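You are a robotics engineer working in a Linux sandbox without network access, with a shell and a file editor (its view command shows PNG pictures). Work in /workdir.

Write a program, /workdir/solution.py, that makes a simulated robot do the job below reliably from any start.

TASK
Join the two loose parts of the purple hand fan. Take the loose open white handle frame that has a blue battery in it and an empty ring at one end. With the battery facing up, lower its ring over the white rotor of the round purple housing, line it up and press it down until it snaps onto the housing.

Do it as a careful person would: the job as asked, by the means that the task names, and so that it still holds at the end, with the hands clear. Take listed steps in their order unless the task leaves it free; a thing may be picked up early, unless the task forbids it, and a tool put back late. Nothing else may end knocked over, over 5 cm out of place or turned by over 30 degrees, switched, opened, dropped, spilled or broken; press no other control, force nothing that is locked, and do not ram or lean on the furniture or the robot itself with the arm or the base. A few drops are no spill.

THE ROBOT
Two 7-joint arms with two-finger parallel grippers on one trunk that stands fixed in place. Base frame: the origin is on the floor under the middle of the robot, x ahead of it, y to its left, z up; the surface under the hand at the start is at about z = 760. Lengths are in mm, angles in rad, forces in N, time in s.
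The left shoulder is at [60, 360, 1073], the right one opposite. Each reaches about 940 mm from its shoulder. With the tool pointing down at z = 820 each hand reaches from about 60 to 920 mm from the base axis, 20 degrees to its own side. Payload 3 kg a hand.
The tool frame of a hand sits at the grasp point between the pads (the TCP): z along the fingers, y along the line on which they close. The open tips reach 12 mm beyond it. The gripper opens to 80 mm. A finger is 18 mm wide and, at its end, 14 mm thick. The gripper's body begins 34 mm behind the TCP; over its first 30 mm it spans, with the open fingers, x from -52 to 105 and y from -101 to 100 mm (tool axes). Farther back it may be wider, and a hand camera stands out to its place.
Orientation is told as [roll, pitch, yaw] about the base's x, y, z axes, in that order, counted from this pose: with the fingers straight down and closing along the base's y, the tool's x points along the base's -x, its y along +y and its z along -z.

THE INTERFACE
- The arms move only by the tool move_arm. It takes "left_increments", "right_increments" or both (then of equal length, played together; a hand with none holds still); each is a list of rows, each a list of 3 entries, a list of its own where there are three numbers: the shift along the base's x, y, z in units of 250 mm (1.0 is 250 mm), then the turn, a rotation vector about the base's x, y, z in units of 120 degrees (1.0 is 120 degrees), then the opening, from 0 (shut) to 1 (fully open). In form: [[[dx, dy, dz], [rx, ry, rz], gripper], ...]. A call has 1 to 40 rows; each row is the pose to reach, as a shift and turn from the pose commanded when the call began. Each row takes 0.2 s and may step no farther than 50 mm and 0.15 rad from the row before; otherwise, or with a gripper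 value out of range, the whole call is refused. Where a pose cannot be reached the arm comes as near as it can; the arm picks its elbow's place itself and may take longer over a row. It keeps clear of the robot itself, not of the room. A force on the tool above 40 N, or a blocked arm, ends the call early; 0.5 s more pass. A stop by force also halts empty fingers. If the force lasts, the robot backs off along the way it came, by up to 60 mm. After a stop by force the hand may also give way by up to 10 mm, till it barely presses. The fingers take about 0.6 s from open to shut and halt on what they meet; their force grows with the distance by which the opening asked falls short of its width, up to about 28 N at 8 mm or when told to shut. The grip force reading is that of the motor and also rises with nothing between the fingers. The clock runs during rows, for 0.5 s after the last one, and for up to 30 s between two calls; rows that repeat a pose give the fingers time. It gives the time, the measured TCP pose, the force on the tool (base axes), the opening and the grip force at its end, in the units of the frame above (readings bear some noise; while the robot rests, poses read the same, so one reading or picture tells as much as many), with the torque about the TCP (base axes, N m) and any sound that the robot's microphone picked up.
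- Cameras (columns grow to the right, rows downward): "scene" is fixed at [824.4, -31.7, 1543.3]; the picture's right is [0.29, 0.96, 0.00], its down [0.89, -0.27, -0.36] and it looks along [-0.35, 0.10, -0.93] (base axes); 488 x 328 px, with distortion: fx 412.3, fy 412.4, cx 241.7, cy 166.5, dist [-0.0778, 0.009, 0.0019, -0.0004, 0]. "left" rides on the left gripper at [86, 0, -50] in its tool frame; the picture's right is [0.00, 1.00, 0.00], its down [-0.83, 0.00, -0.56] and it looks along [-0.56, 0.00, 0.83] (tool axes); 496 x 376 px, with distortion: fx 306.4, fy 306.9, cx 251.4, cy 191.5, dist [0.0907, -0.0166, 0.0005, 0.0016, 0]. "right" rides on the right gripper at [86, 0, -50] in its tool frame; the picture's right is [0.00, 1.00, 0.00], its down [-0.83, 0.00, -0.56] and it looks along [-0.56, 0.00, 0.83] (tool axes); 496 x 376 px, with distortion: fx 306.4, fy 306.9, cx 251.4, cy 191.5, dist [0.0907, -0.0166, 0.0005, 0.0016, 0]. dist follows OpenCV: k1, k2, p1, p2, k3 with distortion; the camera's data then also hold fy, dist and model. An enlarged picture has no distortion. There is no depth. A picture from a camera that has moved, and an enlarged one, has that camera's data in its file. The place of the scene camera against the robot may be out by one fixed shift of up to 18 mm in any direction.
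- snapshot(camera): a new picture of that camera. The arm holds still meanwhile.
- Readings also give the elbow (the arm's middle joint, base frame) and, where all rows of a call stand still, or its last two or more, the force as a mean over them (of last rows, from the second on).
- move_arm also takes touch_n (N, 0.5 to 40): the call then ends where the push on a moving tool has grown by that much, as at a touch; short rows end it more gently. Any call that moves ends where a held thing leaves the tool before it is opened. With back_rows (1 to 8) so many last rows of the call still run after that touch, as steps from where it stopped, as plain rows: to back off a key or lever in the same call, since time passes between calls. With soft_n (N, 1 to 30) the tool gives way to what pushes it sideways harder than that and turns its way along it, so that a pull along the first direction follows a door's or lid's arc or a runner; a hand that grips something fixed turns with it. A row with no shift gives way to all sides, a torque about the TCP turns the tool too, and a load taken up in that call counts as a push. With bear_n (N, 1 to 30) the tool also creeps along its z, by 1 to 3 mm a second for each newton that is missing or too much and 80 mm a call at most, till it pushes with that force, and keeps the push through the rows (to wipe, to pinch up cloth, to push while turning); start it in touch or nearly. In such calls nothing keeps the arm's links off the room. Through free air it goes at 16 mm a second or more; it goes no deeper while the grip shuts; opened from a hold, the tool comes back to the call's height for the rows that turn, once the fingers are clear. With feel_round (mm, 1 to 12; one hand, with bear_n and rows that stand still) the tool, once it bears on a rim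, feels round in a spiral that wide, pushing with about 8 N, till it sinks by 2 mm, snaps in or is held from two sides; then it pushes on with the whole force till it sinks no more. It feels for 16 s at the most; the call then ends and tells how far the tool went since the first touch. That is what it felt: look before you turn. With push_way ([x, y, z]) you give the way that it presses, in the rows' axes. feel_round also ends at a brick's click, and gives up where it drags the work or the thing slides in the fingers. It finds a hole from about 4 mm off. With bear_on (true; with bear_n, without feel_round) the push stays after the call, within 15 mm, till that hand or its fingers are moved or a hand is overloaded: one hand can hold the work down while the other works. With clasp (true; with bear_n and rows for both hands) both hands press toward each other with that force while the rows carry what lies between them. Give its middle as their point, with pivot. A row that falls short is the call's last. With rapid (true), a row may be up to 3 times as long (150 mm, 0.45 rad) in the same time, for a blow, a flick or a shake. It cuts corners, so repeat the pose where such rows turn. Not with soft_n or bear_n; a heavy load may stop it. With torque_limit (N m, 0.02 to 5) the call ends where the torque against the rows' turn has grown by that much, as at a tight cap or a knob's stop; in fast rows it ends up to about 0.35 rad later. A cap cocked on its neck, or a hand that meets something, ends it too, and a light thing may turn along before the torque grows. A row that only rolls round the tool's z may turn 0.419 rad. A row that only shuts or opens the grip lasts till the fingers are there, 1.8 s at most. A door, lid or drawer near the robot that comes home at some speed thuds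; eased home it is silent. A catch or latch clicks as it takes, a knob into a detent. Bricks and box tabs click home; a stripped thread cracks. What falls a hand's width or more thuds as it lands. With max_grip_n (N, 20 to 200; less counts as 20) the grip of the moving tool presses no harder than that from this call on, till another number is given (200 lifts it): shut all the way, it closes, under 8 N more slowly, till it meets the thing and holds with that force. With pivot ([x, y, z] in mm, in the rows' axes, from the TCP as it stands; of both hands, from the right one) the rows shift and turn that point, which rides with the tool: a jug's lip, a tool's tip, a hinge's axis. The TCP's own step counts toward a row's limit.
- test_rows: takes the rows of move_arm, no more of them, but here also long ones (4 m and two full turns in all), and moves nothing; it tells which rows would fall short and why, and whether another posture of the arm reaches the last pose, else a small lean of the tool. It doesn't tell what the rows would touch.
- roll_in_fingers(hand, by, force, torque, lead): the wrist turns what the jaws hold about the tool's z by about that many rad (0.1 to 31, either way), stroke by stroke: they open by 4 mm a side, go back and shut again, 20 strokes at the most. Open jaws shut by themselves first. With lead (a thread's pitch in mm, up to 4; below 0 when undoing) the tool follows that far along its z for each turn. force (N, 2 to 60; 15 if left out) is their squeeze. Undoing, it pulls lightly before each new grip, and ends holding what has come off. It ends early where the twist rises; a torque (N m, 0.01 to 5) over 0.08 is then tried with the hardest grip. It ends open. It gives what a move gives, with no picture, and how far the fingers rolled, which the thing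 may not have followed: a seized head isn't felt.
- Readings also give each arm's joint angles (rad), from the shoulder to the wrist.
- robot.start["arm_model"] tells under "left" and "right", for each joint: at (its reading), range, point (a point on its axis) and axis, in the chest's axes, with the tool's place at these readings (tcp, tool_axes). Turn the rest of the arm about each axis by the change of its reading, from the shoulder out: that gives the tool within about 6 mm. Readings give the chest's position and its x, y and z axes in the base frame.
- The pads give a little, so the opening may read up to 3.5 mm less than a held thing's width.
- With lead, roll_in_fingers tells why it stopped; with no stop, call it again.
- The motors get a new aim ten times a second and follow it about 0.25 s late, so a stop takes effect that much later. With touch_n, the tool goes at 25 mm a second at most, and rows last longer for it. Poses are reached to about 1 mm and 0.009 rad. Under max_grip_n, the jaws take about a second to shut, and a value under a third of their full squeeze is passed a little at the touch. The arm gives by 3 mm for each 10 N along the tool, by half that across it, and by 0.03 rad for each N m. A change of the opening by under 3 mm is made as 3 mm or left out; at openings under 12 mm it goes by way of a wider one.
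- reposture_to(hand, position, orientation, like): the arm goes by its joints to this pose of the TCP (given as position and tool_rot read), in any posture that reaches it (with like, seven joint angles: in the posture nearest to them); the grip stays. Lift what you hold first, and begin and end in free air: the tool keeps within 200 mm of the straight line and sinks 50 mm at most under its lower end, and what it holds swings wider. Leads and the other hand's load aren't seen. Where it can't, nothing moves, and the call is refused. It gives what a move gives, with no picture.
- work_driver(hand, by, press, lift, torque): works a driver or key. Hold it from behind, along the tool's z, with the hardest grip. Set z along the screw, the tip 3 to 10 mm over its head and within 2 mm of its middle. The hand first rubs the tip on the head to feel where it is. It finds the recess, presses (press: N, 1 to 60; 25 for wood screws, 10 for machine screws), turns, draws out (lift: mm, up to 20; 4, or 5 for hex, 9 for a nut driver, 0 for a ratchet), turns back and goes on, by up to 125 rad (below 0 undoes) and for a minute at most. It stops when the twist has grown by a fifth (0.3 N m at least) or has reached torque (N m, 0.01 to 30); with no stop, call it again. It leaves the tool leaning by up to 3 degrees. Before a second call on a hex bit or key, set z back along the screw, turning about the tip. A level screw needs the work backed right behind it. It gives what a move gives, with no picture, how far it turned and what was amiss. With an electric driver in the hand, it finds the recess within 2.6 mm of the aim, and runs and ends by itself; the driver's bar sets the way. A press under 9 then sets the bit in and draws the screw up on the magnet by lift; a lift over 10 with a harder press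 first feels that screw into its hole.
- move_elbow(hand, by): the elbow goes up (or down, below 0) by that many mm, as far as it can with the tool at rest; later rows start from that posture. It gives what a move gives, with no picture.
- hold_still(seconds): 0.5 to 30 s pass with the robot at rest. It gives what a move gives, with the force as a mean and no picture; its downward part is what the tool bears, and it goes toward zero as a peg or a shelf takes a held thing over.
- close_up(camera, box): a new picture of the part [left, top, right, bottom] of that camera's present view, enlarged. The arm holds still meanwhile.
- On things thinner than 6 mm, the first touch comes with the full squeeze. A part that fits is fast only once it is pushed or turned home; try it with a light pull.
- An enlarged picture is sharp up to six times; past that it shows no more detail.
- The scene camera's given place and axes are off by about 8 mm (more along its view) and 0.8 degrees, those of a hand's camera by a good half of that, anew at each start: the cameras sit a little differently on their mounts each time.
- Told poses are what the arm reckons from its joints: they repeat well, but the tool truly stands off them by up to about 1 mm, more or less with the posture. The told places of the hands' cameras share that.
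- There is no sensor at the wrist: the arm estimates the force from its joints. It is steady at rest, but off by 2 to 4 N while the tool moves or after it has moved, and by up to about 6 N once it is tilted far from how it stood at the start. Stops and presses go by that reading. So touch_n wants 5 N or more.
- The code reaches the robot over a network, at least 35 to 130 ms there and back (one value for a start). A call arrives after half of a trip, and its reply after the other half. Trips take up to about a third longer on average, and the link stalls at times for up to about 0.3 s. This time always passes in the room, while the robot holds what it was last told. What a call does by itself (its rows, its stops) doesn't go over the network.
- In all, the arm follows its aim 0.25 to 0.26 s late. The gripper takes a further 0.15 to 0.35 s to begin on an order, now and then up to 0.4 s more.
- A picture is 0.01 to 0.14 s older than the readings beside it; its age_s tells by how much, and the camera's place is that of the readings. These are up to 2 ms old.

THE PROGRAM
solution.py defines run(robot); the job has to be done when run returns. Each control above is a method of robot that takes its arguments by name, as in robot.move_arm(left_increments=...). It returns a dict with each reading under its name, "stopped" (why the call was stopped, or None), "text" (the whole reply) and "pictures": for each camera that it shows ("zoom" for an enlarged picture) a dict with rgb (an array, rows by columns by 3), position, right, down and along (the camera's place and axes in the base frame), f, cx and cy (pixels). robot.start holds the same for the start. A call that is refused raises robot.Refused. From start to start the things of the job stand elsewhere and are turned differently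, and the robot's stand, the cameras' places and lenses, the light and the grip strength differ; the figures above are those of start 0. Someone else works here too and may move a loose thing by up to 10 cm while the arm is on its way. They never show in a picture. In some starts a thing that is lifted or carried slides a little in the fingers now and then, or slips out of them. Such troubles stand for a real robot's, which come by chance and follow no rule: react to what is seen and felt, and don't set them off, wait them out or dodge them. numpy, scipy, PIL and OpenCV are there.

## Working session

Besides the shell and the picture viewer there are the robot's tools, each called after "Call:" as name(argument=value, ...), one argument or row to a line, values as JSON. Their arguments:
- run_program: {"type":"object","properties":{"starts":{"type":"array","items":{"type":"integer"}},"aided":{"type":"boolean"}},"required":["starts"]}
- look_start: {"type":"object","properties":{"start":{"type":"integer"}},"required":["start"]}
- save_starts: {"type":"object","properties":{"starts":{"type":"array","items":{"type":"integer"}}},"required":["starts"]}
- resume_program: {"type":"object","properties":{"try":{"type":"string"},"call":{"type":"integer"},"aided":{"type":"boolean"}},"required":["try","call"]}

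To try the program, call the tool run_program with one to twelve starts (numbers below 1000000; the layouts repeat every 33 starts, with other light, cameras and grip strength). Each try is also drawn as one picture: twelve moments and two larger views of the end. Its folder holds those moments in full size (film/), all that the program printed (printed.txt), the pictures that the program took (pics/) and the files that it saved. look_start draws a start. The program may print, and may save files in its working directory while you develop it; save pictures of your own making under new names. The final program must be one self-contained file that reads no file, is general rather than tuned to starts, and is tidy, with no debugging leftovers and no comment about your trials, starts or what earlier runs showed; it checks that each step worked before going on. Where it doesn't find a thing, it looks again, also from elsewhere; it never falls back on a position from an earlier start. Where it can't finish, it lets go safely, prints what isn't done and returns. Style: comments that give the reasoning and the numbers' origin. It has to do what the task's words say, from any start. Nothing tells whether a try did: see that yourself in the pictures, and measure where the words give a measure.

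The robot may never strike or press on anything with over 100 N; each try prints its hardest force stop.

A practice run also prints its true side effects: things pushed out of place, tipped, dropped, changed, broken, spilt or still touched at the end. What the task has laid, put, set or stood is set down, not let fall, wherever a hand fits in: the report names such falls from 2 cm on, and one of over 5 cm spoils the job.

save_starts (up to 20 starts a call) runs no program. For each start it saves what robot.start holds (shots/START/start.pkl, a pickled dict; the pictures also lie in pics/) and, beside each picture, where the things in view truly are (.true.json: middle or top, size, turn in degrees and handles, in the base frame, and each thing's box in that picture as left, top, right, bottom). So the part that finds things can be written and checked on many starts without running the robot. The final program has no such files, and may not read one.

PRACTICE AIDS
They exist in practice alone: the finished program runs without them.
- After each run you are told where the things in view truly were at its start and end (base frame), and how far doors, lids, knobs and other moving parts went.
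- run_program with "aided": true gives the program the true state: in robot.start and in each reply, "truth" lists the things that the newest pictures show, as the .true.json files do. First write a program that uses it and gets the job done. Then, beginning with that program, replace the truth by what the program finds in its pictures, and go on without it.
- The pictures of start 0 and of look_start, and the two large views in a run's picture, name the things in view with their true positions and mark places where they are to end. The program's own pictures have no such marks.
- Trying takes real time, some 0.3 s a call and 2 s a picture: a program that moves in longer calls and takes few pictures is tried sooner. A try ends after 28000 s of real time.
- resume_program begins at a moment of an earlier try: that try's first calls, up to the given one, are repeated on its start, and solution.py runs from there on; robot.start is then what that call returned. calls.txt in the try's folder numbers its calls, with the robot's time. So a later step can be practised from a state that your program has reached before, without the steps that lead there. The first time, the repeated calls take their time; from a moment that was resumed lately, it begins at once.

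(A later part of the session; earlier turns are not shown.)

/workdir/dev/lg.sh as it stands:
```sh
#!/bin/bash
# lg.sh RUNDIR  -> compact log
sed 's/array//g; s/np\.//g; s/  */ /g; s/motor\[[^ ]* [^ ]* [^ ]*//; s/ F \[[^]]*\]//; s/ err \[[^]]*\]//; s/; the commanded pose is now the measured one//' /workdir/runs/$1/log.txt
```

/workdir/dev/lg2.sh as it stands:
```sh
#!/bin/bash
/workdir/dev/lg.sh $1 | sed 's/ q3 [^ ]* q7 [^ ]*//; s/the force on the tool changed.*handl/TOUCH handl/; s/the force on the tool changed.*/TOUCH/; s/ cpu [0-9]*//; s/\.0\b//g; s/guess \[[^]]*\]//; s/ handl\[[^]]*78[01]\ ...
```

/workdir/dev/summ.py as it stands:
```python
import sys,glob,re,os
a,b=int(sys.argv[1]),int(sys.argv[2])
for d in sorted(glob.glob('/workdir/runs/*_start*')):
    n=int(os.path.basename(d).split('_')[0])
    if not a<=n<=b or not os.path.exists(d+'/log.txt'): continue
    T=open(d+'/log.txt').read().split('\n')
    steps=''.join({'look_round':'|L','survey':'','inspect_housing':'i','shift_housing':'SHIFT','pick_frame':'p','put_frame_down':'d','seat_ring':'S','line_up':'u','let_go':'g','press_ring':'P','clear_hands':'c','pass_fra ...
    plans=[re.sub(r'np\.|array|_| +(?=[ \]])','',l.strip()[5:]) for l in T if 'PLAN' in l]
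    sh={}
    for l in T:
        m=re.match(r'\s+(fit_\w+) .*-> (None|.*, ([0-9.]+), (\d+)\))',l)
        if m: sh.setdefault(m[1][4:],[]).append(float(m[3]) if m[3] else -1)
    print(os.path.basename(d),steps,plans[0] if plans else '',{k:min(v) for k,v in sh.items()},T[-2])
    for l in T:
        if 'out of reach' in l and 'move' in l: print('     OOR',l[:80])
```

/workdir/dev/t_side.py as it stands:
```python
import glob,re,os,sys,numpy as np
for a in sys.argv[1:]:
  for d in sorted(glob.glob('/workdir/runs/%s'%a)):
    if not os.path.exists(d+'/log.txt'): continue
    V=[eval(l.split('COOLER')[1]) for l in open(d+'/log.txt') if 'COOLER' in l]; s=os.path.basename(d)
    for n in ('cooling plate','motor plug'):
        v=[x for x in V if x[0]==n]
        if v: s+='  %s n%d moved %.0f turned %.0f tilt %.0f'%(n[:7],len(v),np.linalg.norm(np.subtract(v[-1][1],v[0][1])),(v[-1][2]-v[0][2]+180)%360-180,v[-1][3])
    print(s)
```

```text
truly, at the end (base frame, mm): motor housing middle [651.0, -95.0, 776.0], turned 142.0 degrees; driver bit middle [503.0, -595.0, 778.0], turned to 0.0 degrees (shut 0.0, open 360.0); small screw middle [521.0, -524.0, 761.0], turned -149.0 degrees; small screw middle [521.0, -517.0, 761.0], turned 141.0 degrees; small screw middle [526.0, -507.0, 761.0], turned -124.0 degrees; driver lever middle [413.0, -550.0, 802.0], turned to -0.0 degrees (shut 0.0, open 7.0); screw tray middle [634.0, -443.0, 773.0], turned -129.0 degrees; electric screwdriver middle [405.0, -546.0, 778.0], turned -116.0 degrees; screw tray middle [709.0, -396.0, 773.0], turned -131.0 degrees; air speed tester middle [456.0, -821.0, 778.0], turned -135.0 degrees; square hanging loop middle [593.0, -262.0, 761.0], turned 159.0 degrees; long carton flap middle [664.0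, 336.0, 648.0], turned to 215.6 degrees (shut 0.0, open 180.0)
truly, parts that move: fan rotor turns from 0 (shut) to 360 (open) degrees: -0 at the start, -0 to -0 on the way, -0 at the end; fan button slides from 0 (shut) to 1 (open) mm: -0 at the start, -0 to -0 on the way, -0 at the end; long carton flap turns from 0 (shut) to 180 (open) degrees: 215.6 at the start, 215.6 to 215.6 on the way, 215.6 at the end; outer carton flap turns from 0 (shut) to 180 (open) degrees: 213.6 at the start, 213.6 to 213.6 on the way, 213.6 at the end; fan rotor turns from 0 (shut) to 360 (open) degrees: -0 at the start, -0 to -0 on the way, -0 at the end; fan rotor turns from 0 (shut) to 360 (open) degrees: -0 at the start, -0 to -0 on the way, -0 at the end; driver lever turns from 0 (shut) to 7 (open) degrees: -0 at the start, -0 to -0 on the way, -0 at the end; fan rotor turns from 0 (shut) to 360 (open) degrees: -0 at the start, -0.5 to -0 on the way, -0.5 at the end
The frame is snapped onto the housing.

start 82: the program ran to its end; ended at 211 s after 87 calls; force stops 0; side effects: none; picture: runs/032_start82/film.png
truly, at the start (base frame, mm): motor housing middle [832.0, -194.0, 773.0], turned -54.0 degrees; small screw middle [557.0, -402.0, 761.0], turned 36.0 degrees; small screw middle [560.0, -408.0, 761.0], turned -123.0 degrees; small screw middle [559.0, -417.0, 761.0], turned 50.0 degrees; small screw middle [541.0, -409.0, 761.0], turned -159.0 degrees; small screw middle [562.0, -423.0, 761.0], turned -23.0 degrees; small screw middle [563.0, -427.0, 761.0], turned 150.0 degrees; small screw middle [553.0, -427.0, 761.0], turned 115.0 degrees; small screw middle [561.0, -430.0, 761.0], turned -26.0 degrees; small screw middle [539.0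, -423.0, 761.0], turned 36.0 degrees; small screw middle [567.0, -436.0, 761.0], turned -166.0 degrees; small screw middle [559.0, -437.0, 761.0], turned 126.0 degrees; screw tray middle [705.0, -373.0, 773.0], turned -129.0 degrees; small screw middle [550.0, -436.0, 761.0], turned -162.0 degrees; electric screwdriver middle [475.0, -475.0, 778.0], turned -116.0 degrees; driver bit middle [574.0, -524.0, 778.0], turned to 0.0 degrees (shut 0.0, open 360.0)
truly, at the end (base frame, mm): motor housing middle [819.0, -192.0, 776.0], turned -64.0 degrees; driver bit middle [574.0, -524.0, 778.0], turned to 0.0 degrees (shut 0.0, open 360.0); electric screwdriver middle [475.0, -475.0, 778.0], turned -116.0 degrees; small screw middle [591.0, -453.0, 761.0], turned -149.0 degrees; small screw middle [591.0, -447.0, 761.0], turned 141.0 degrees; small screw middle [567.0, -436.0, 761.0], turned -166.0 degrees; small screw middle [597.0, -437.0, 761.0], turned -124.0 degrees; direction slide middle [428.0, -452.0, 799.0], slid to 0.0 (shut 0.0, open 6.0); small screw middle [559.0, -437.0, 761.0], turned 126.0 degrees; small screw middle [550.0, -436.0, 761.0], turned -162.0 degrees; small screw middle [581.0, -433.0, 761.0], turned 81.0 degrees; small screw middle [590.0, -432.0, 761.0], turned 91.0 degrees; small screw middle [561.0, -430.0, 761.0], turned -26.0 degrees; small screw middle [574.0, -428.0, 761.0], turned -6.0 degrees; small screw middle [563.0, -427.0, 761.0], turned 150.0 degrees; small screw middle [553.0, -427.0, 761.0], turned 115.0 degrees
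truly, parts that move: driver bit turns from 0 (shut) to 360 (open) degrees: 0 at the start, 0 to 0 on the way, 0 at the end; fan rotor turns from 0 (shut) to 360 (open) degrees: 0 at the start, 0 to 0 on the way, 0 at the end; fan rotor turns from 0 (shut) to 360 (open) degrees: -0 at the start, -0 to -0 on the way, -0 at the end; long carton flap turns from 0 (shut) to 180 (open) degrees: 215.6 at the start, 215.6 to 215.6 on the way, 215.6 at the end; fan rotor turns from 0 (shut) to 360 (open) degrees: 0 at the start, 0 to 0.2 on the way, 0.2 at the end; fan button slides from 0 (shut) to 1 (open) mm: -0 at the start, -0 to -0 on the way, -0 at the end; fan rotor turns from 0 (shut) to 360 (open) degrees: 0.2 at the start, 0.2 to 0.2 on the way, 0.2 at the end; direction slide slides from 0 (shut) to 6 (open) mm: 0 at the start, 0 to 0 on the way, 0 at the end
The frame is snapped onto the housing.

start 83: the program ran to its end; ended at 107 s after 52 calls; force stops 0; side effects: none; picture: runs/032_start83/film.png
truly, at the start (base frame, mm): motor housing middle [796.0, -328.0, 773.0], turned -120.0 degrees; small screw middle [515.0, -485.0, 761.0], turned 16.0 degrees; square hanging loop middle [629.0, -297.0, 761.0], turned 159.0 degrees; small screw middle [521.0, -508.0, 761.0], turned 36.0 degrees; small screw middle [505.0, -515.0, 761.0], turned -159.0 degrees; small screw middle [529.0, -513.0, 761.0], turned -109.0 degrees; small screw middle [525.0, -514.0, 761.0], turned -123.0 degrees; small screw middle [518.0, -521.0, 761.0], turned -118.0 degrees; small screw middle [524.0, -524.0, 761.0], turned 50.0 degrees; small screw middle [530.0, -522.0, 761.0], turned 71.0 degrees; small screw middle [504.0, -529.0, 761.0], turned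 36.0 degrees; small screw middle [527.0, -529.0, 761.0], turned -23.0 degrees; small screw middle [518.0, -533.0, 761.0], turned 115.0 degrees; small screw middle [537.0, -529.0, 761.0], turned 142.0 degrees; small screw middle [527.0, -533.0, 761.0], turned 150.0 degrees; small screw middle [544.0, -528.0, 761.0], turned -67.0 degrees
truly, at the end (base frame, mm): motor housing middle [797.0, -328.0, 776.0], turned -121.0 degrees; driver lever middle [449.0, -585.0, 802.0], turned to -0.0 degrees (shut 0.0, open 7.0); driver bit middle [539.0, -630.0, 778.0], turned to 0.0 degrees (shut 0.0, open 360.0); small screw middle [562.0, -543.0, 761.0], turned -124.0 degrees; small screw middle [552.0, -527.0, 761.0], turned -94.0 degrees; small screw middle [545.0, -539.0, 761.0], turned 81.0 degrees; small screw middle [544.0, -528.0, 761.0], turned -67.0 degrees; small screw middle [538.0, -534.0, 761.0], turned -6.0 degrees; small screw middle [537.0, -529.0, 761.0], turned 142.0 degrees; small screw middle [532.0, -542.0, 761.0], turned -166.0 degrees; small screw middle [536.0, -522.0, 761.0], turned 28.0 degrees; small screw middle [526.0, -536.0, 761.0], turned -26.0 degrees; small screw middle [527.0, -533.0, 761.0], turned 150.0 degrees; small screw middle [527.0, -529.0, 761.0], turned -23.0 degrees; small screw middle [530.0, -522.0, 761.0], turned 71.0 degrees; small screw middle [524.0, -543.0, 761.0], turned 126.0 degrees
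truly, parts that move: fan rotor turns from 0 (shut) to 360 (open) degrees: 0 at the start, 0 to 0.5 on the way, 0.2 at the end; fan button slides from 0 (shut) to 1 (open) mm: -0 at the start, -0 to -0 on the way, -0 at the end; fan rotor turns from 0 (shut) to 360 (open) degrees: 0 at the start, 0 to 0 on the way, 0 at the end; fan rotor turns from 0 (shut) to 360 (open) degrees: -0 at the start, -0 to -0 on the way, -0 at the end; driver lever turns from 0 (shut) to 7 (open) degrees: -0 at the start, -0 to -0 on the way, -0 at the end; driver bit turns from 0 (shut) to 360 (open) degrees: 0 at the start, 0 to 0 on the way, 0 at the end
The frame is snapped onto the housing.

start 84: the program ran to its end; ended at 159 s after 65 calls; force stops 0; side effects: none; picture: runs/032_start84/film.png
truly, at the start (base frame, mm): motor housing middle [695.0, -88.0, 773.0], turned 119.0 degrees; small screw middle [514.0, -414.0, 761.0], turned 16.0 degrees; square hanging loop middle [629.0, -226.0, 761.0], turned 159.0 degrees; small screw middle [518.0, -451.0, 761.0], turned -118.0 degrees; small screw middle [504.0, -459.0, 761.0], turned 36.0 degrees; small screw middle [524.0, -472.0, 761.0], turned 126.0 degrees; screw tray middle [670.0, -408.0, 773.0], turned -129.0 degrees; small screw middle [515.0, -471.0, 761.0], turned -162.0 degrees; driver lever middle [448.0, -515.0, 802.0], turned to -0.0 degrees (shut 0.0, open 7.0); electric screwdriver middle [440.0, -510.0, 778.0], turned -116.0 degrees; screw tray middle [745.0, -360.0, 773.0], turned -131.0 degrees; driver bit middle [539.0, -559.0, 778.0], turned to 0.0 degrees (shut 0.0, open 360.0); fan rotor middle [695.0, -88.0, 793.0], turned to 0.0 degrees (shut 0.0, open 360.0); battery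 cell middle [768.0, 38.0, 772.0], turned -135.0 degrees; cooling plate middle [735.0, -111.0, 762.0], turned 53.0 degrees; handle frame middle [793.0, 14.0, 771.0], turned -135.0 degrees
truly, at the end (base frame, mm): motor housing middle [692.0, -101.0, 776.0], turned 148.0 degrees; driver bit middle [539.0, -559.0, 778.0], turned to 0.0 degrees (shut 0.0, open 360.0); driver lever middle [448.0, -515.0, 802.0], turned to -0.0 degrees (shut 0.0, open 7.0); small screw middle [556.0, -489.0, 761.0], turned -149.0 degrees; small screw middle [556.0, -482.0, 761.0], turned 141.0 degrees; small screw middle [561.0, -472.0, 761.0], turned -124.0 degrees; small screw middle [554.0, -468.0, 761.0], turned 91.0 degrees; small screw middle [545.0, -469.0, 761.0], turned 81.0 degrees; small screw middle [538.0, -464.0, 761.0], turned -6.0 degrees; small screw middle [552.0, -456.0, 761.0], turned -94.0 degrees; small screw middle [544.0, -457.0, 761.0], turned -67.0 degrees; electric screwdriver middle [440.0, -510.0, 778.0], turned -116.0 degrees; screw tray middle [670.0, -408.0, 773.0], turned -129.0 degrees; air speed tester middle [492.0, -786.0, 778.0], turned -135.0 degrees; vane wheel middle [560.0, -800.0, 783.0], turned to 0.0 degrees (shut 0.0, open 360.0); rear shell middle [299.0, -615.0, 793.0], turned -131.0 degrees
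truly, parts that move: driver lever turns from 0 (shut) to 7 (open) degrees: -0 at the start, -0 to -0 on the way, -0 at the end; driver bit turns from 0 (shut) to 360 (open) degrees: 0 at the start, 0 to 0 on the way, 0 at the end; fan rotor turns from 0 (shut) to 360 (open) degrees: 0 at the start, 0 to 0.2 on the way, 0.2 at the end; fan rotor turns from 0 (shut) to 360 (open) degrees: 0 at the start, 0 to 0 on the way, 0 at the end; fan button slides from 0 (shut) to 1 (open) mm: -0 at the start, -0 to -0 on the way, -0 at the end; fan rotor turns from 0 (shut) to 360 (open) degrees: -0 at the start, -0 to -0 on the way, -0 at the end; long carton flap turns from 0 (shut) to 180 (open) degrees: 215.6 at the start, 215.6 to 215.6 on the way, 215.6 at the end; vane wheel turns from 0 (shut) to 360 (open) degrees: 0 at the start, 0 to 0 on the way, 0 at the end
The frame is snapped onto the housing.

start 85: the program ran to its end; ended at 178 s after 67 calls; force stops 0; side effects: none; picture: runs/032_start85/film.png
truly, at the start (base frame, mm): motor housing middle [747.0, -46.0, 773.0], turned 169.0 degrees; square hanging loop middle [664.0, -191.0, 761.0], turned 159.0 degrees; fan rotor middle [747.0, -46.0, 793.0], turned to 0.0 degrees (shut 0.0, open 360.0); small screw middle [550.0, -379.0, 761.0], turned 16.0 degrees; small screw middle [557.0, -402.0, 761.0], turned 36.0 degrees; small screw middle [565.0, -407.0, 761.0], turned -109.0 degrees; small screw middle [541.0, -409.0, 761.0], turned -159.0 degrees; small screw middle [560.0, -408.0, 761.0], turned -123.0 degrees; small screw middle [553.0, -415.0, 761.0], turned -118.0 degrees; small screw middle [566.0, -416.0, 761.0], turned 71.0 degrees; small screw middle [559.0,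 -417.0, 761.0], turned 50.0 degrees; small screw middle [571.0, -416.0, 761.0], turned 28.0 degrees; motor lead middle [747.0, -5.0, 775.0]; small screw middle [562.0, -423.0, 761.0], turned -23.0 degrees; small screw middle [573.0, -423.0, 761.0], turned 142.0 degrees; small screw middle [574.0, -428.0, 761.0], turned -6.0 degrees
truly, at the end (base frame, mm): motor housing middle [756.0, -39.0, 776.0], turned 159.0 degrees; driver bit middle [574.0, -524.0, 778.0], turned to 0.0 degrees (shut 0.0, open 360.0); driver lever middle [484.0, -479.0, 802.0], turned to -0.0 degrees (shut 0.0, open 7.0); electric screwdriver middle [475.0, -475.0, 778.0], turned -116.0 degrees; small screw middle [591.0, -453.0, 761.0], turned -149.0 degrees; small screw middle [591.0, -447.0, 761.0], turned 141.0 degrees; small screw middle [567.0, -436.0, 761.0], turned -166.0 degrees; small screw middle [597.0, -437.0, 761.0], turned -124.0 degrees; small screw middle [559.0, -437.0, 761.0], turned 126.0 degrees; small screw middle [550.0, -436.0, 761.0], turned -162.0 degrees; small screw middle [581.0, -433.0, 761.0], turned 81.0 degrees; small screw middle [590.0, -432.0, 761.0], turned 91.0 degrees; small screw middle [561.0, -430.0, 761.0], turned -26.0 degrees; small screw middle [574.0, -428.0, 761.0], turned -6.0 degrees; small screw middle [563.0, -427.0, 761.0], turned 150.0 degrees; small screw middle [553.0, -427.0, 761.0], turned 115.0 degrees
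truly, parts that move: fan rotor turns from 0 (shut) to 360 (open) degrees: 0 at the start, 0 to 0 on the way, 0 at the end; fan rotor turns from 0 (shut) to 360 (open) degrees: 0 at the start, 0 to 0 on the way, 0 at the end; fan button slides from 0 (shut) to 1 (open) mm: -0 at the start, -0 to -0 on the way, -0 at the end; fan rotor turns from 0 (shut) to 360 (open) degrees: -0 at the start, -0 to -0 on the way, -0 at the end; long carton flap turns from 0 (shut) to 180 (open) degrees: 215.6 at the start, 215.6 to 215.6 on the way, 215.6 at the end; fan rotor turns from 0 (shut) to 360 (open) degrees: -0 at the start, -0 to -0 on the way, -0 at the end; fan rotor turns from 0 (shut) to 360 (open) degrees: 0 at the start, -0.6 to 0 on the way, -0.4 at the end; fan rotor turns from 0 (shut) to 360 (open) degrees: 0 at the start, 0 to 0 on the way, 0 at the end
The frame is snapped onto the housing.

start 86: the program ran to its end; ended at 248 s after 150 calls; force stops 0; side effects: none; picture: runs/032_start86/film.png
truly, at the start (base frame, mm): motor housing middle [586.0, 186.0, 773.0], turned -95.0 degrees; battery cell middle [466.0, 570.0, 772.0], turned -90.0 degrees; fan button middle [515.0, 553.0, 768.0], slid to -0.0 (shut 0.0, open 1.0); handle frame middle [501.0, 570.0, 771.0], turned -90.0 degrees; round hanging loop middle [620.0, 511.0, 769.0], turned -70.0 degrees; square hanging loop middle [555.0, 284.0, 761.0], turned -156.0 degrees; handle frame middle [702.0, 541.0, 781.0], turned -70.0 degrees; direction slide middle [572.0, -67.0, 799.0], slid to 0.0 (shut 0.0, open 6.0); rear shell middle [702.0, 541.0, 793.0], turned -70.0 degrees; cooling plate middle [566.0, 227.0, 762.0], turned -161.0 degrees; cooling plate lead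 middle [573.0, 215.0, 765.0]; motor plug middle [528.0, 167.0, 763.0], turned -107.0 degrees; motor lead middle [545.0, 182.0, 775.0]; driver lever middle [631.0, -47.0, 802.0], turned to -0.0 degrees (shut 0.0, open 7.0); fan rotor middle [586.0, 186.0, 793.0], turned to 0.0 degrees (shut 0.0, open 360.0); cooling plate middle [716.0, 576.0, 762.0], turned -108.0 degrees
truly, at the end (base frame, mm): motor housing middle [585.0, 186.0, 776.0], turned -95.0 degrees; packed fan box middle [575.0, -605.0, 799.0], turned -90.0 degrees; rear shell middle [599.0, -498.0, 779.0], turned -92.0 degrees; box lid middle [575.0, -761.0, 881.0], turned to 100.0 degrees (shut 0.0, open 170.0); fan rotor middle [636.0, -420.0, 796.0], turned to 0.0 degrees (shut 0.0, open 360.0); fan button middle [601.0, -439.0, 780.0], slid to -0.0 (shut 0.0, open 1.0); motor lead middle [602.0, -423.0, 787.0]; motor plug middle [593.0, -415.0, 784.0], turned -88.0 degrees; battery cell middle [551.0, -423.0, 777.0], turned -88.0 degrees; handle frame middle [586.0, -422.0, 781.0], turned -88.0 degrees; rubber stamp middle [735.0, -585.0, 798.0], turned -90.0 degrees; empty fan box middle [575.0, -715.0, 799.0], turned -90.0 degrees; open hand fan middle [638.0, -420.0, 776.0], turned -88.0 degrees; second left small parts cabinet drawer middle [875.0, -584.0, 935.0], slid to 0.0 (shut 0.0, open 125.0); charger switch middle [769.0, -462.0, 787.0], turned to -0.0 degrees (shut 0.0, open 20.0); rear shell middle [586.0, -317.0, 793.0], turned -93.0 degrees
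truly, parts that move: fan button slides from 0 (shut) to 1 (open) mm: -0 at the start, -0 to -0 on the way, -0 at the end; direction slide slides from 0 (shut) to 6 (open) mm: 0 at the start, 0 to 0 on the way, 0 at the end; driver lever turns from 0 (shut) to 7 (open) degrees: -0 at the start, -0 to -0 on the way, -0 at the end; fan rotor turns from 0 (shut) to 360 (open) degrees: 0 at the start, -0.3 to 0 on the way, 0 at the end; driver bit turns from 0 (shut) to 360 (open) degrees: 0 at the start, 0 to 0 on the way, 0 at the end; vane wheel turns from 0 (shut) to 360 (open) degrees: 0 at the start, 0 to 0 on the way, 0 at the end; fan rotor turns from 0 (shut) to 360 (open) degrees: -0 at the start, -0 to -0 on the way, -0 at the end; fan rotor turns from 0 (shut) to 360 (open) degrees: -0 at the start, -0 to -0 on the way, -0 at the end
Trouble: the frame has been moved.
The frame is snapped onto the housing.

start 87: the program ran to its end; ended at 180 s after 71 calls; force stops 0; side effects: none; picture: runs/032_start87/film.png
truly, at the start (base frame, mm): motor housing middle [817.0, -214.0, 773.0], turned -113.0 degrees; small screw middle [537.0, -458.0, 761.0], turned 142.0 degrees; small screw middle [505.0, -445.0, 761.0], turned -159.0 degrees; small screw middle [538.0, -464.0, 761.0], turned -6.0 degrees; small screw middle [526.0, -466.0, 761.0], turned -26.0 degrees; small screw middle [504.0, -459.0, 761.0], turned 36.0 degrees; small screw middle [532.0, -471.0, 761.0], turned -166.0 degrees; small screw middle [524.0, -472.0, 761.0], turned 126.0 degrees; small screw middle [515.0, -471.0, 761.0], turned -162.0 degrees; screw tray middle [670.0, -408.0, 773.0], turned -129.0 degrees; electric screwdriver middle [440.0, -510.0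, 778.0], turned -116.0 degrees; driver bit middle [539.0, -559.0, 778.0], turned to 0.0 degrees (shut 0.0, open 360.0); square hanging loop middle [629.0, -226.0, 761.0], turned 159.0 degrees; screw tray middle [745.0, -360.0, 773.0], turned -131.0 degrees; battery cell middle [768.0, 38.0, 772.0], turned -135.0 degrees; handle frame middle [793.0, 14.0, 771.0], turned -135.0 degrees
truly, at the end (base frame, mm): motor housing middle [816.0, -214.0, 776.0], turned -114.0 degrees; driver bit middle [539.0, -559.0, 778.0], turned to 0.0 degrees (shut 0.0, open 360.0); small screw middle [556.0, -489.0, 761.0], turned -149.0 degrees; small screw middle [556.0, -482.0, 761.0], turned 141.0 degrees; small screw middle [562.0, -472.0, 761.0], turned -124.0 degrees; small screw middle [554.0, -468.0, 761.0], turned 91.0 degrees; small screw middle [545.0, -469.0, 761.0], turned 81.0 degrees; small screw middle [532.0, -471.0, 761.0], turned -166.0 degrees; small screw middle [538.0, -464.0, 761.0], turned -6.0 degrees; small screw middle [552.0, -456.0, 761.0], turned -94.0 degrees; small screw middle [544.0, -457.0, 761.0], turned -67.0 degrees; small screw middle [537.0, -458.0, 761.0], turned 142.0 degrees; small screw middle [536.0, -452.0, 761.0], turned 28.0 degrees; electric screwdriver middle [440.0, -510.0, 778.0], turned -116.0 degrees; screw tray middle [670.0, -408.0, 773.0], turned -129.0 degrees; air speed tester middle [492.0, -786.0, 778.0], turned -135.0 degrees
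truly, parts that move: driver bit turns from 0 (shut) to 360 (open) degrees: 0 at the start, 0 to 0 on the way, 0 at the end; fan rotor turns from 0 (shut) to 360 (open) degrees: 0 at the start, 0 to 0 on the way, -0 at the end; fan rotor turns from 0 (shut) to 360 (open) degrees: -0 at the start, -0 to -0 on the way, -0 at the end; long carton flap turns from 0 (shut) to 180 (open) degrees: 215.6 at the start, 215.6 to 215.6 on the way, 215.6 at the end; fan button slides from 0 (shut) to 1 (open) mm: -0 at the start, -0 to -0 on the way, -0 at the end; fan rotor turns from 0 (shut) to 360 (open) degrees: 0 at the start, 0 to 0.5 on the way, 0.4 at the end; outer carton flap turns from 0 (shut) to 180 (open) degrees: 213.6 at the start, 213.6 to 213.6 on the way, 213.6 at the end; fan rotor turns from 0 (shut) to 360 (open) degrees: 0.3 at the start, 0.3 to 0.5 on the way, 0.5 at the end
The frame is snapped onto the housing.

start 88: the program ran to its end; ended at 223 s after 113 calls; force stops 0; side effects: none; picture: runs/032_start88/film.png
truly, at the start (base frame, mm): motor housing middle [791.0, -320.0, 773.0], turned 83.0 degrees; screw tray middle [634.0, -443.0, 773.0], turned -129.0 degrees; square hanging loop middle [593.0, -262.0, 761.0], turned 159.0 degrees; screw tray middle [709.0, -396.0, 773.0], turned -131.0 degrees; small screw middle [517.0, -492.0, 761.0], turned -94.0 degrees; small screw middle [500.0, -487.0, 761.0], turned 28.0 degrees; small screw middle [509.0, -493.0, 761.0], turned -67.0 degrees; small screw middle [519.0, -503.0, 761.0], turned 91.0 degrees; small screw middle [502.0, -494.0, 761.0], turned 142.0 degrees; small screw middle [526.0, -507.0, 761.0], turned -124.0 degrees; small screw middle [503.0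, -499.0, 761.0], turned -6.0 degrees; small screw middle [510.0, -504.0, 761.0], turned 81.0 degrees; small screw middle [521.0, -517.0, 761.0], turned 141.0 degrees; fan rotor middle [791.0, -320.0, 793.0], turned to 0.0 degrees (shut 0.0, open 360.0); small screw middle [521.0, -524.0, 761.0], turned -149.0 degrees; cooling plate middle [809.0, -362.0, 762.0], turned 17.0 degrees
truly, at the end (base frame, mm): motor housing middle [783.0, -329.0, 776.0], turned 114.0 degrees; driver bit middle [504.0, -595.0, 778.0], turned to 0.0 degrees (shut 0.0, open 360.0); small screw middle [521.0, -524.0, 761.0], turned -149.0 degrees; small screw middle [521.0, -517.0, 761.0], turned 141.0 degrees; small screw middle [526.0, -507.0, 761.0], turned -124.0 degrees; small screw middle [519.0, -503.0, 761.0], turned 91.0 degrees; small screw middle [510.0, -504.0, 761.0], turned 81.0 degrees; driver lever middle [413.0, -550.0, 802.0], turned to -0.0 degrees (shut 0.0, open 7.0); small screw middle [517.0, -492.0, 761.0], turned -94.0 degrees; screw tray middle [634.0, -443.0, 773.0], turned -129.0 degrees; electric screwdriver middle [405.0, -546.0, 778.0], turned -116.0 degrees; screw tray middle [709.0, -396.0, 773.0], turned -131.0 degrees; small screw middle [737.0, -377.0, 780.0], turned -92.0 degrees; air speed tester middle [457.0, -821.0, 778.0], turned -135.0 degrees; rear shell middle [698.0, 587.0, 663.0], turned 135.0 degrees; fan rotor middle [785.0, -328.0, 796.0], turned to 0.3 degrees (shut 0.0, open 360.0)
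truly, parts that move: fan rotor turns from 0 (shut) to 360 (open) degrees: 0 at the start, 0 to 0.4 on the way, 0.3 at the end; fan rotor turns from 0 (shut) to 360 (open) degrees: 0 at the start, 0 to 0 on the way, 0 at the end; fan rotor turns from 0 (shut) to 360 (open) degrees: -0 at the start, -0 to -0 on the way, -0 at the end; fan button slides from 0 (shut) to 1 (open) mm: -0 at the start, -0 to -0 on the way, -0 at the end; long carton flap turns from 0 (shut) to 180 (open) degrees: 215.6 at the start, 215.6 to 215.6 on the way, 215.6 at the end; driver bit turns from 0 (shut) to 360 (open) degrees: 0 at the start, 0 to 0 on the way, 0 at the end; fan rotor turns from 0 (shut) to 360 (open) degrees: -0 at the start, -0.1 to -0 on the way, -0 at the end; driver lever turns from 0 (shut) to 7 (open) degrees: -0 at the start, -0 to -0 on the way, -0 at the end
Trouble: the ring does not stay over the housing.
The frame is snapped onto the housing.

start 89: the program ran to its end; ended at 94 s after 45 calls; force stops 0; side effects: none; picture: runs/032_start89/film.png
truly, at the start (base frame, mm): motor housing middle [705.0, -83.0, 773.0], turned 151.0 degrees; square hanging loop middle [593.0, -262.0, 761.0], turned 159.0 degrees; small screw middle [479.0, -450.0, 761.0], turned 16.0 degrees; small screw middle [486.0, -473.0, 761.0], turned 36.0 degrees; small screw middle [494.0, -477.0, 761.0], turned -109.0 degrees; small screw middle [470.0, -480.0, 761.0], turned -159.0 degrees; small screw middle [490.0, -479.0, 761.0], turned -123.0 degrees; small screw middle [482.0, -486.0, 761.0], turned -118.0 degrees; small screw middle [495.0, -487.0, 761.0], turned 71.0 degrees; small screw middle [488.0, -488.0, 761.0], turned 50.0 degrees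; small screw middle [500.0, -487.0, 761.0], turned 28.0 degrees; small screw middle [469.0, -494.0, 761.0], turned 36.0 degrees; small screw middle [491.0, -494.0, 761.0], turned -23.0 degrees; small screw middle [502.0, -494.0, 761.0], turned 142.0 degrees; small screw middle [483.0, -497.0, 761.0], turned 115.0 degrees; small screw middle [509.0, -493.0, 761.0], turned -67.0 degrees
truly, at the end (base frame, mm): motor housing middle [706.0, -82.0, 776.0], turned 151.0 degrees; driver bit middle [504.0, -595.0, 778.0], turned to 0.0 degrees (shut 0.0, open 360.0); small screw middle [521.0, -524.0, 761.0], turned -149.0 degrees; small screw middle [521.0, -517.0, 761.0], turned 141.0 degrees; small screw middle [526.0, -507.0, 761.0], turned -124.0 degrees; driver lever middle [413.0, -550.0, 802.0], turned to -0.0 degrees (shut 0.0, open 7.0); screw tray middle [634.0, -443.0, 773.0], turned -129.0 degrees; electric screwdriver middle [405.0, -546.0, 778.0], turned -116.0 degrees; screw tray middle [709.0, -396.0, 773.0], turned -131.0 degrees; air speed tester middle [457.0, -821.0, 778.0], turned -135.0 degrees; rear shell middle [698.0, 587.0, 663.0], turned 135.0 degrees; rear shell middle [676.0, 635.0, 663.0], turned -45.0 degrees; square hanging loop middle [593.0, -262.0, 761.0], turned 159.0 degrees; rear shell middle [772.0, 516.0, 663.0], turned 135.0 degrees; rear shell middle [748.0, 563.0, 663.0], turned -45.0 degrees; rear shell middle [822.0, 493.0, 663.0], turned -44.0 degrees
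truly, parts that move: fan rotor turns from 0 (shut) to 360 (open) degrees: 0 at the start, 0 to 0.1 on the way, -0 at the end; fan rotor turns from 0 (shut) to 360 (open) degrees: -0 at the start, -0 to -0 on the way, -0 at the end; fan button slides from 0 (shut) to 1 (open) mm: -0 at the start, -0 to -0 on the way, -0 at the end; fan rotor turns from 0 (shut) to 360 (open) degrees: -0 at the start, -0 to -0 on the way, -0 at the end; long carton flap turns from 0 (shut) to 180 (open) degrees: 215.6 at the start, 215.6 to 215.6 on the way, 215.6 at the end; driver bit turns from 0 (shut) to 360 (open) degrees: 0 at the start, 0 to 0 on the way, 0 at the end; driver lever turns from 0 (shut) to 7 (open) degrees: -0 at the start, -0 to -0 on the way, -0 at the end
The frame is snapped onto the housing.
```

```bash
cd /workdir; python dev/summ.py 32 32 | sed 's/{.*}//' | cut -c1-170; python dev/t_side.py '032*'; dev/lg2.sh 032_start86 150 | sed 's/handl\[702.*//' | sed -n '/PLAN/,$p' | head -32
```

```text
032_start78 |LiRELAYpdgpc|R|Lic|LipuSgPvvc (30.4, 'right', 7, False, None) room 12  end t 310.3 cpu 100
032_start79 |LiSHIFTiRELAYpdgpuScgPvvc (33.9, 'right', -13, False, ('right', ([-12.6, 23.6, 0.]), 50, 10)) room 72  end t 205.8 cpu 48
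032_start80 |Lic|LiSHIFTiRELAYpdgpuSgPvvc None room 72  end t 240.5 cpu 59
032_start81 |LiSHIFTiipuSgPvvc (6.9, 'right', 0, True, ('left', ([0.02, 4.88, 0.]), -10, 0)) room 72  end t 157.1 cpu 32
032_start82 |LiSHIFTiRELAYpdgpuSgPvvc (21.4, 'right', 0, False, ('right', ([-11.5 , -0.39, 0.]), -10, 10)) room 72  end t 211.2 cpu 47
032_start83 |LipuSgPvvc (1.7, 'right', 7, True, None) room 0  end t 107.0 cpu 27
032_start84 |LiSHIFTipuSgPvvc (11.1, 'left', 7, True, ('right', ([ -3.63, -14.03, 0.]), 30, 0)) room 0  end t 158.8 cpu 40
032_start85 |LiSHIFTipuSgPvvc (15.0, 'left', 20, True, ('right', ([8.12, 8.14, 0.]), -10, 0)) room 24  end t 178.1 cpu 43
032_start86 |Lipc|R|LipuSgPvvc (8.8, 'left', -17, True, None) room 0  end t 247.9 cpu 62
032_start87 |LiRELAYpdgpuSgPvvc (12.0, 'right', 0, False, None) room 0  end t 179.6 cpu 49
032_start88 |Lipucdg|LiSHIFTipuSgPvvc (2.2, 'right', -7, True, None) room 0  end t 222.8 cpu 57
032_start89 |LipuSgPvvc (0.0, 'right', 0, True, None) room 0  end t 94.2 cpu 27
032_start78  cooling n4 moved 2 turned 3 tilt 1  motor p n7 moved 1 turned -13 tilt 21
032_start79  cooling n6 moved 26 turned 14 tilt 3  motor p n11 moved 44 turned 4 tilt 67
032_start80  cooling n4 moved 8 turned 15 tilt 4  motor p n11 moved 20 turned 1 tilt 22
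032_start81  cooling n5 moved 4 turned 11 tilt 3  motor p n11 moved 7 turned -6 tilt 4
032_start82  cooling n5 moved 7 turned 7 tilt 3  motor p n10 moved 7 turned 2 tilt 26
032_start83  cooling n4 moved 4 turned 6 tilt 1  motor p n7 moved 2 turned -12 tilt 23
032_start84  cooling n4 moved 2 turned 4 tilt 4  motor p n10 moved 14 turned -7 tilt 19
032_start85  cooling n4 moved 6 turned 9 tilt 3  motor p n10 moved 6 turned 1 tilt 24
032_start86  cooling n4 moved 2 turned 4 tilt 1  motor p n7 moved 1 turned -13 tilt 21
032_start87  cooling n4 moved 1 turned 4 tilt 1  motor p n6 moved 1 turned -13 tilt 22
032_start88  cooling n4 moved 1 turned 4 tilt 5  motor p n11 moved 16 turned -1 tilt 19
032_start89  cooling n4 moved 2 turned 4 tilt 1  motor p n8 moved 2 turned -13 tilt 22
 PLAN (8.8, 'left', -17, True, None) room 0
pick_frame t 60.6
 move l 20 [382.7 344.74 851.14] [-108. -5.] gap 79.9  handl[501, 570, 771]/-90/0 handl[586, -422, 781]/-88/7
 fit_frame  -> None
clear_hands t 77.2
 move l 3 [382.7 344.74 869.9 ] [-108. -5.] gap 79.9  handl[586, -422, 781]/-88/7
recover_frame t 79.1
 battery None
 battery None
 battery None
 move l 6 [415.07 305.05 921.27] [-15. 34.14] gap 79.9  handl[586, -422, 781]/-88/7
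 battery None
look_round t 87.9
inspect_housing t 92.8
 move l 8 [628.85 173.28 861.27] [-15. 34.14] gap 79.9 
 fit_housing  -> (([586.98, 186.5 , 759.69, 0. , 0.01, 175.35]), 0.95, 196)
 move l 17 [587.21 175.92 872.31] [-90. 10.] gap 79.9  handl[586, -422, 781]/-88/7
 fit_housing  -> (([586.87, 186.88, 760.33, 0.02, -0.03, 175.33]), 0.98, 190)
 learn [586.98 186.64 759.76 0. 0. 175.34] L [-1.9 -1.35 -2.05 0.03 -0.04 0. ] R [ 0. -0. -0. 0. 0. -0.] table 759.76
 move l 8 [ 576.93 548.11 1029.76] [20. 0.] gap 79.9  handl[501, 570, 771]/-90/0 handl[586, -317, 781]/-93/7 handl[596, -224, 781]/-86/7
 move r 11 [ 576.93 -548.11 1029.76] [-20. 0.] gap 79.9  handl[501, 570, 771]/-90/0 handl[586, -317, 781]/-93/7 handl[596, -224, 781]/-86/7
 move l 15 [ 576.93 548.11 1029.76] [20. 0.] gap 79.9  handl[586, -317, 781]/-93/7 handl[596, -224, 781]/-86/7
 move r 10 [ 576.93 -548.11 1029.76] [-20. 0.] gap 79.9  handl[586, -317, 781]/-93/7
 PLAN (1.5, 'left', -7, True, None) room 0
pick_frame t 162.4
 move l 20 [480.89 597.55 964.38] [-59.58 0. ] gap 79.9  handl[501, 570, 771]/-90/0 
 move l 19 [500. 570. 851.] [-180. 5.] gap 79.9  handl[501, 570, 771]/-90/0 handl[586, -422, 781]/-88/7
 fit_frame  -> (([ 553.21, 571.4 , 759.85, 0. , -0.05, -179.72]), 0.92, 266)
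 learn [ 553.19 571.39 759.76 0. 0. -179.72] L [-1.9 -1.37 -2.03 0.02 -0.04 0. ] R [ 0. 0. -0. 0. 0. 0.] table 759.76
 move l 3 [497.19 571.12 846.27] [-179.72 -7. ] gap 45.9  handl[501, 570, 771]/-90/0 handl[586, -422, 781]/-88/7
 move l 2 [497.19 571.12 801.27] [-179.72 -7. ] gap 45.9  handl[501, 570, 771]/-90/0 handl[586, -422, 781]/-88/7
 move l 6 [497.19 571.12 776.27] [-179.72 -7. ] gap 45.9  handl[501, 570, 771]/-90/0 handl[586, -422, 781]/-88/7
```

```bash
cd /workdir; ls; ls dev dev/src; wc -l dev/src/*; cat dev/build.sh
```

```text
__pycache__
dev
pics
runs
shots
solution.py
start0
dev:
base.py
build.sh
crops.py
ed.py
exp.json
lg.sh
lg2.sh
lib.py
m.png
m2.png
maps.py
maps_p.py
mont.py
off005.npy
ov.py
scene0.png
scene1.png
scene2.png
scene3.png
src
src_ctx4
src_ctx6
src_ctx7a
summ.py
t1.py
t_bar.py
t_bat.py
t_coarse.py
t_crop.py
t_dbg.py
t_dbg2.py
t_feat.py
t_fits.py
t_map.py
t_moved.py
t_plans.py
t_refit.py
t_rest.py
t_ring.py
t_rot.py
t_routes.py
t_side.py
t_slips.py
t_why.py
t_why2.py
tri.py
x_debug.py
x_exp.py
x_kin.py
x_seat.py

dev/src:
p1_view.py
p2_coarse.py
p3_fit.py
p4_arm.py
p5_map.py
p6_plan.py
p7_job.py
  160 dev/src/p1_view.py
  111 dev/src/p2_coarse.py
  245 dev/src/p3_fit.py
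  193 dev/src/p4_arm.py
  126 dev/src/p5_map.py
  241 dev/src/p6_plan.py
  569 dev/src/p7_job.py
 1645 total
#!/bin/bash
# usage: build.sh [extra files]  -> solution.py
cd /workdir; python - "$@" <<'P'
import glob,sys
parts=sorted(glob.glob('dev/src/p[0-9]_*.py'))+sys.argv[1:]
open('solution.py','w').write('\n\n'.join(open(f).read().rstrip('\n')+'\n' for f in parts))
P
python -m py_compile solution.py && wc -l solution.py
```

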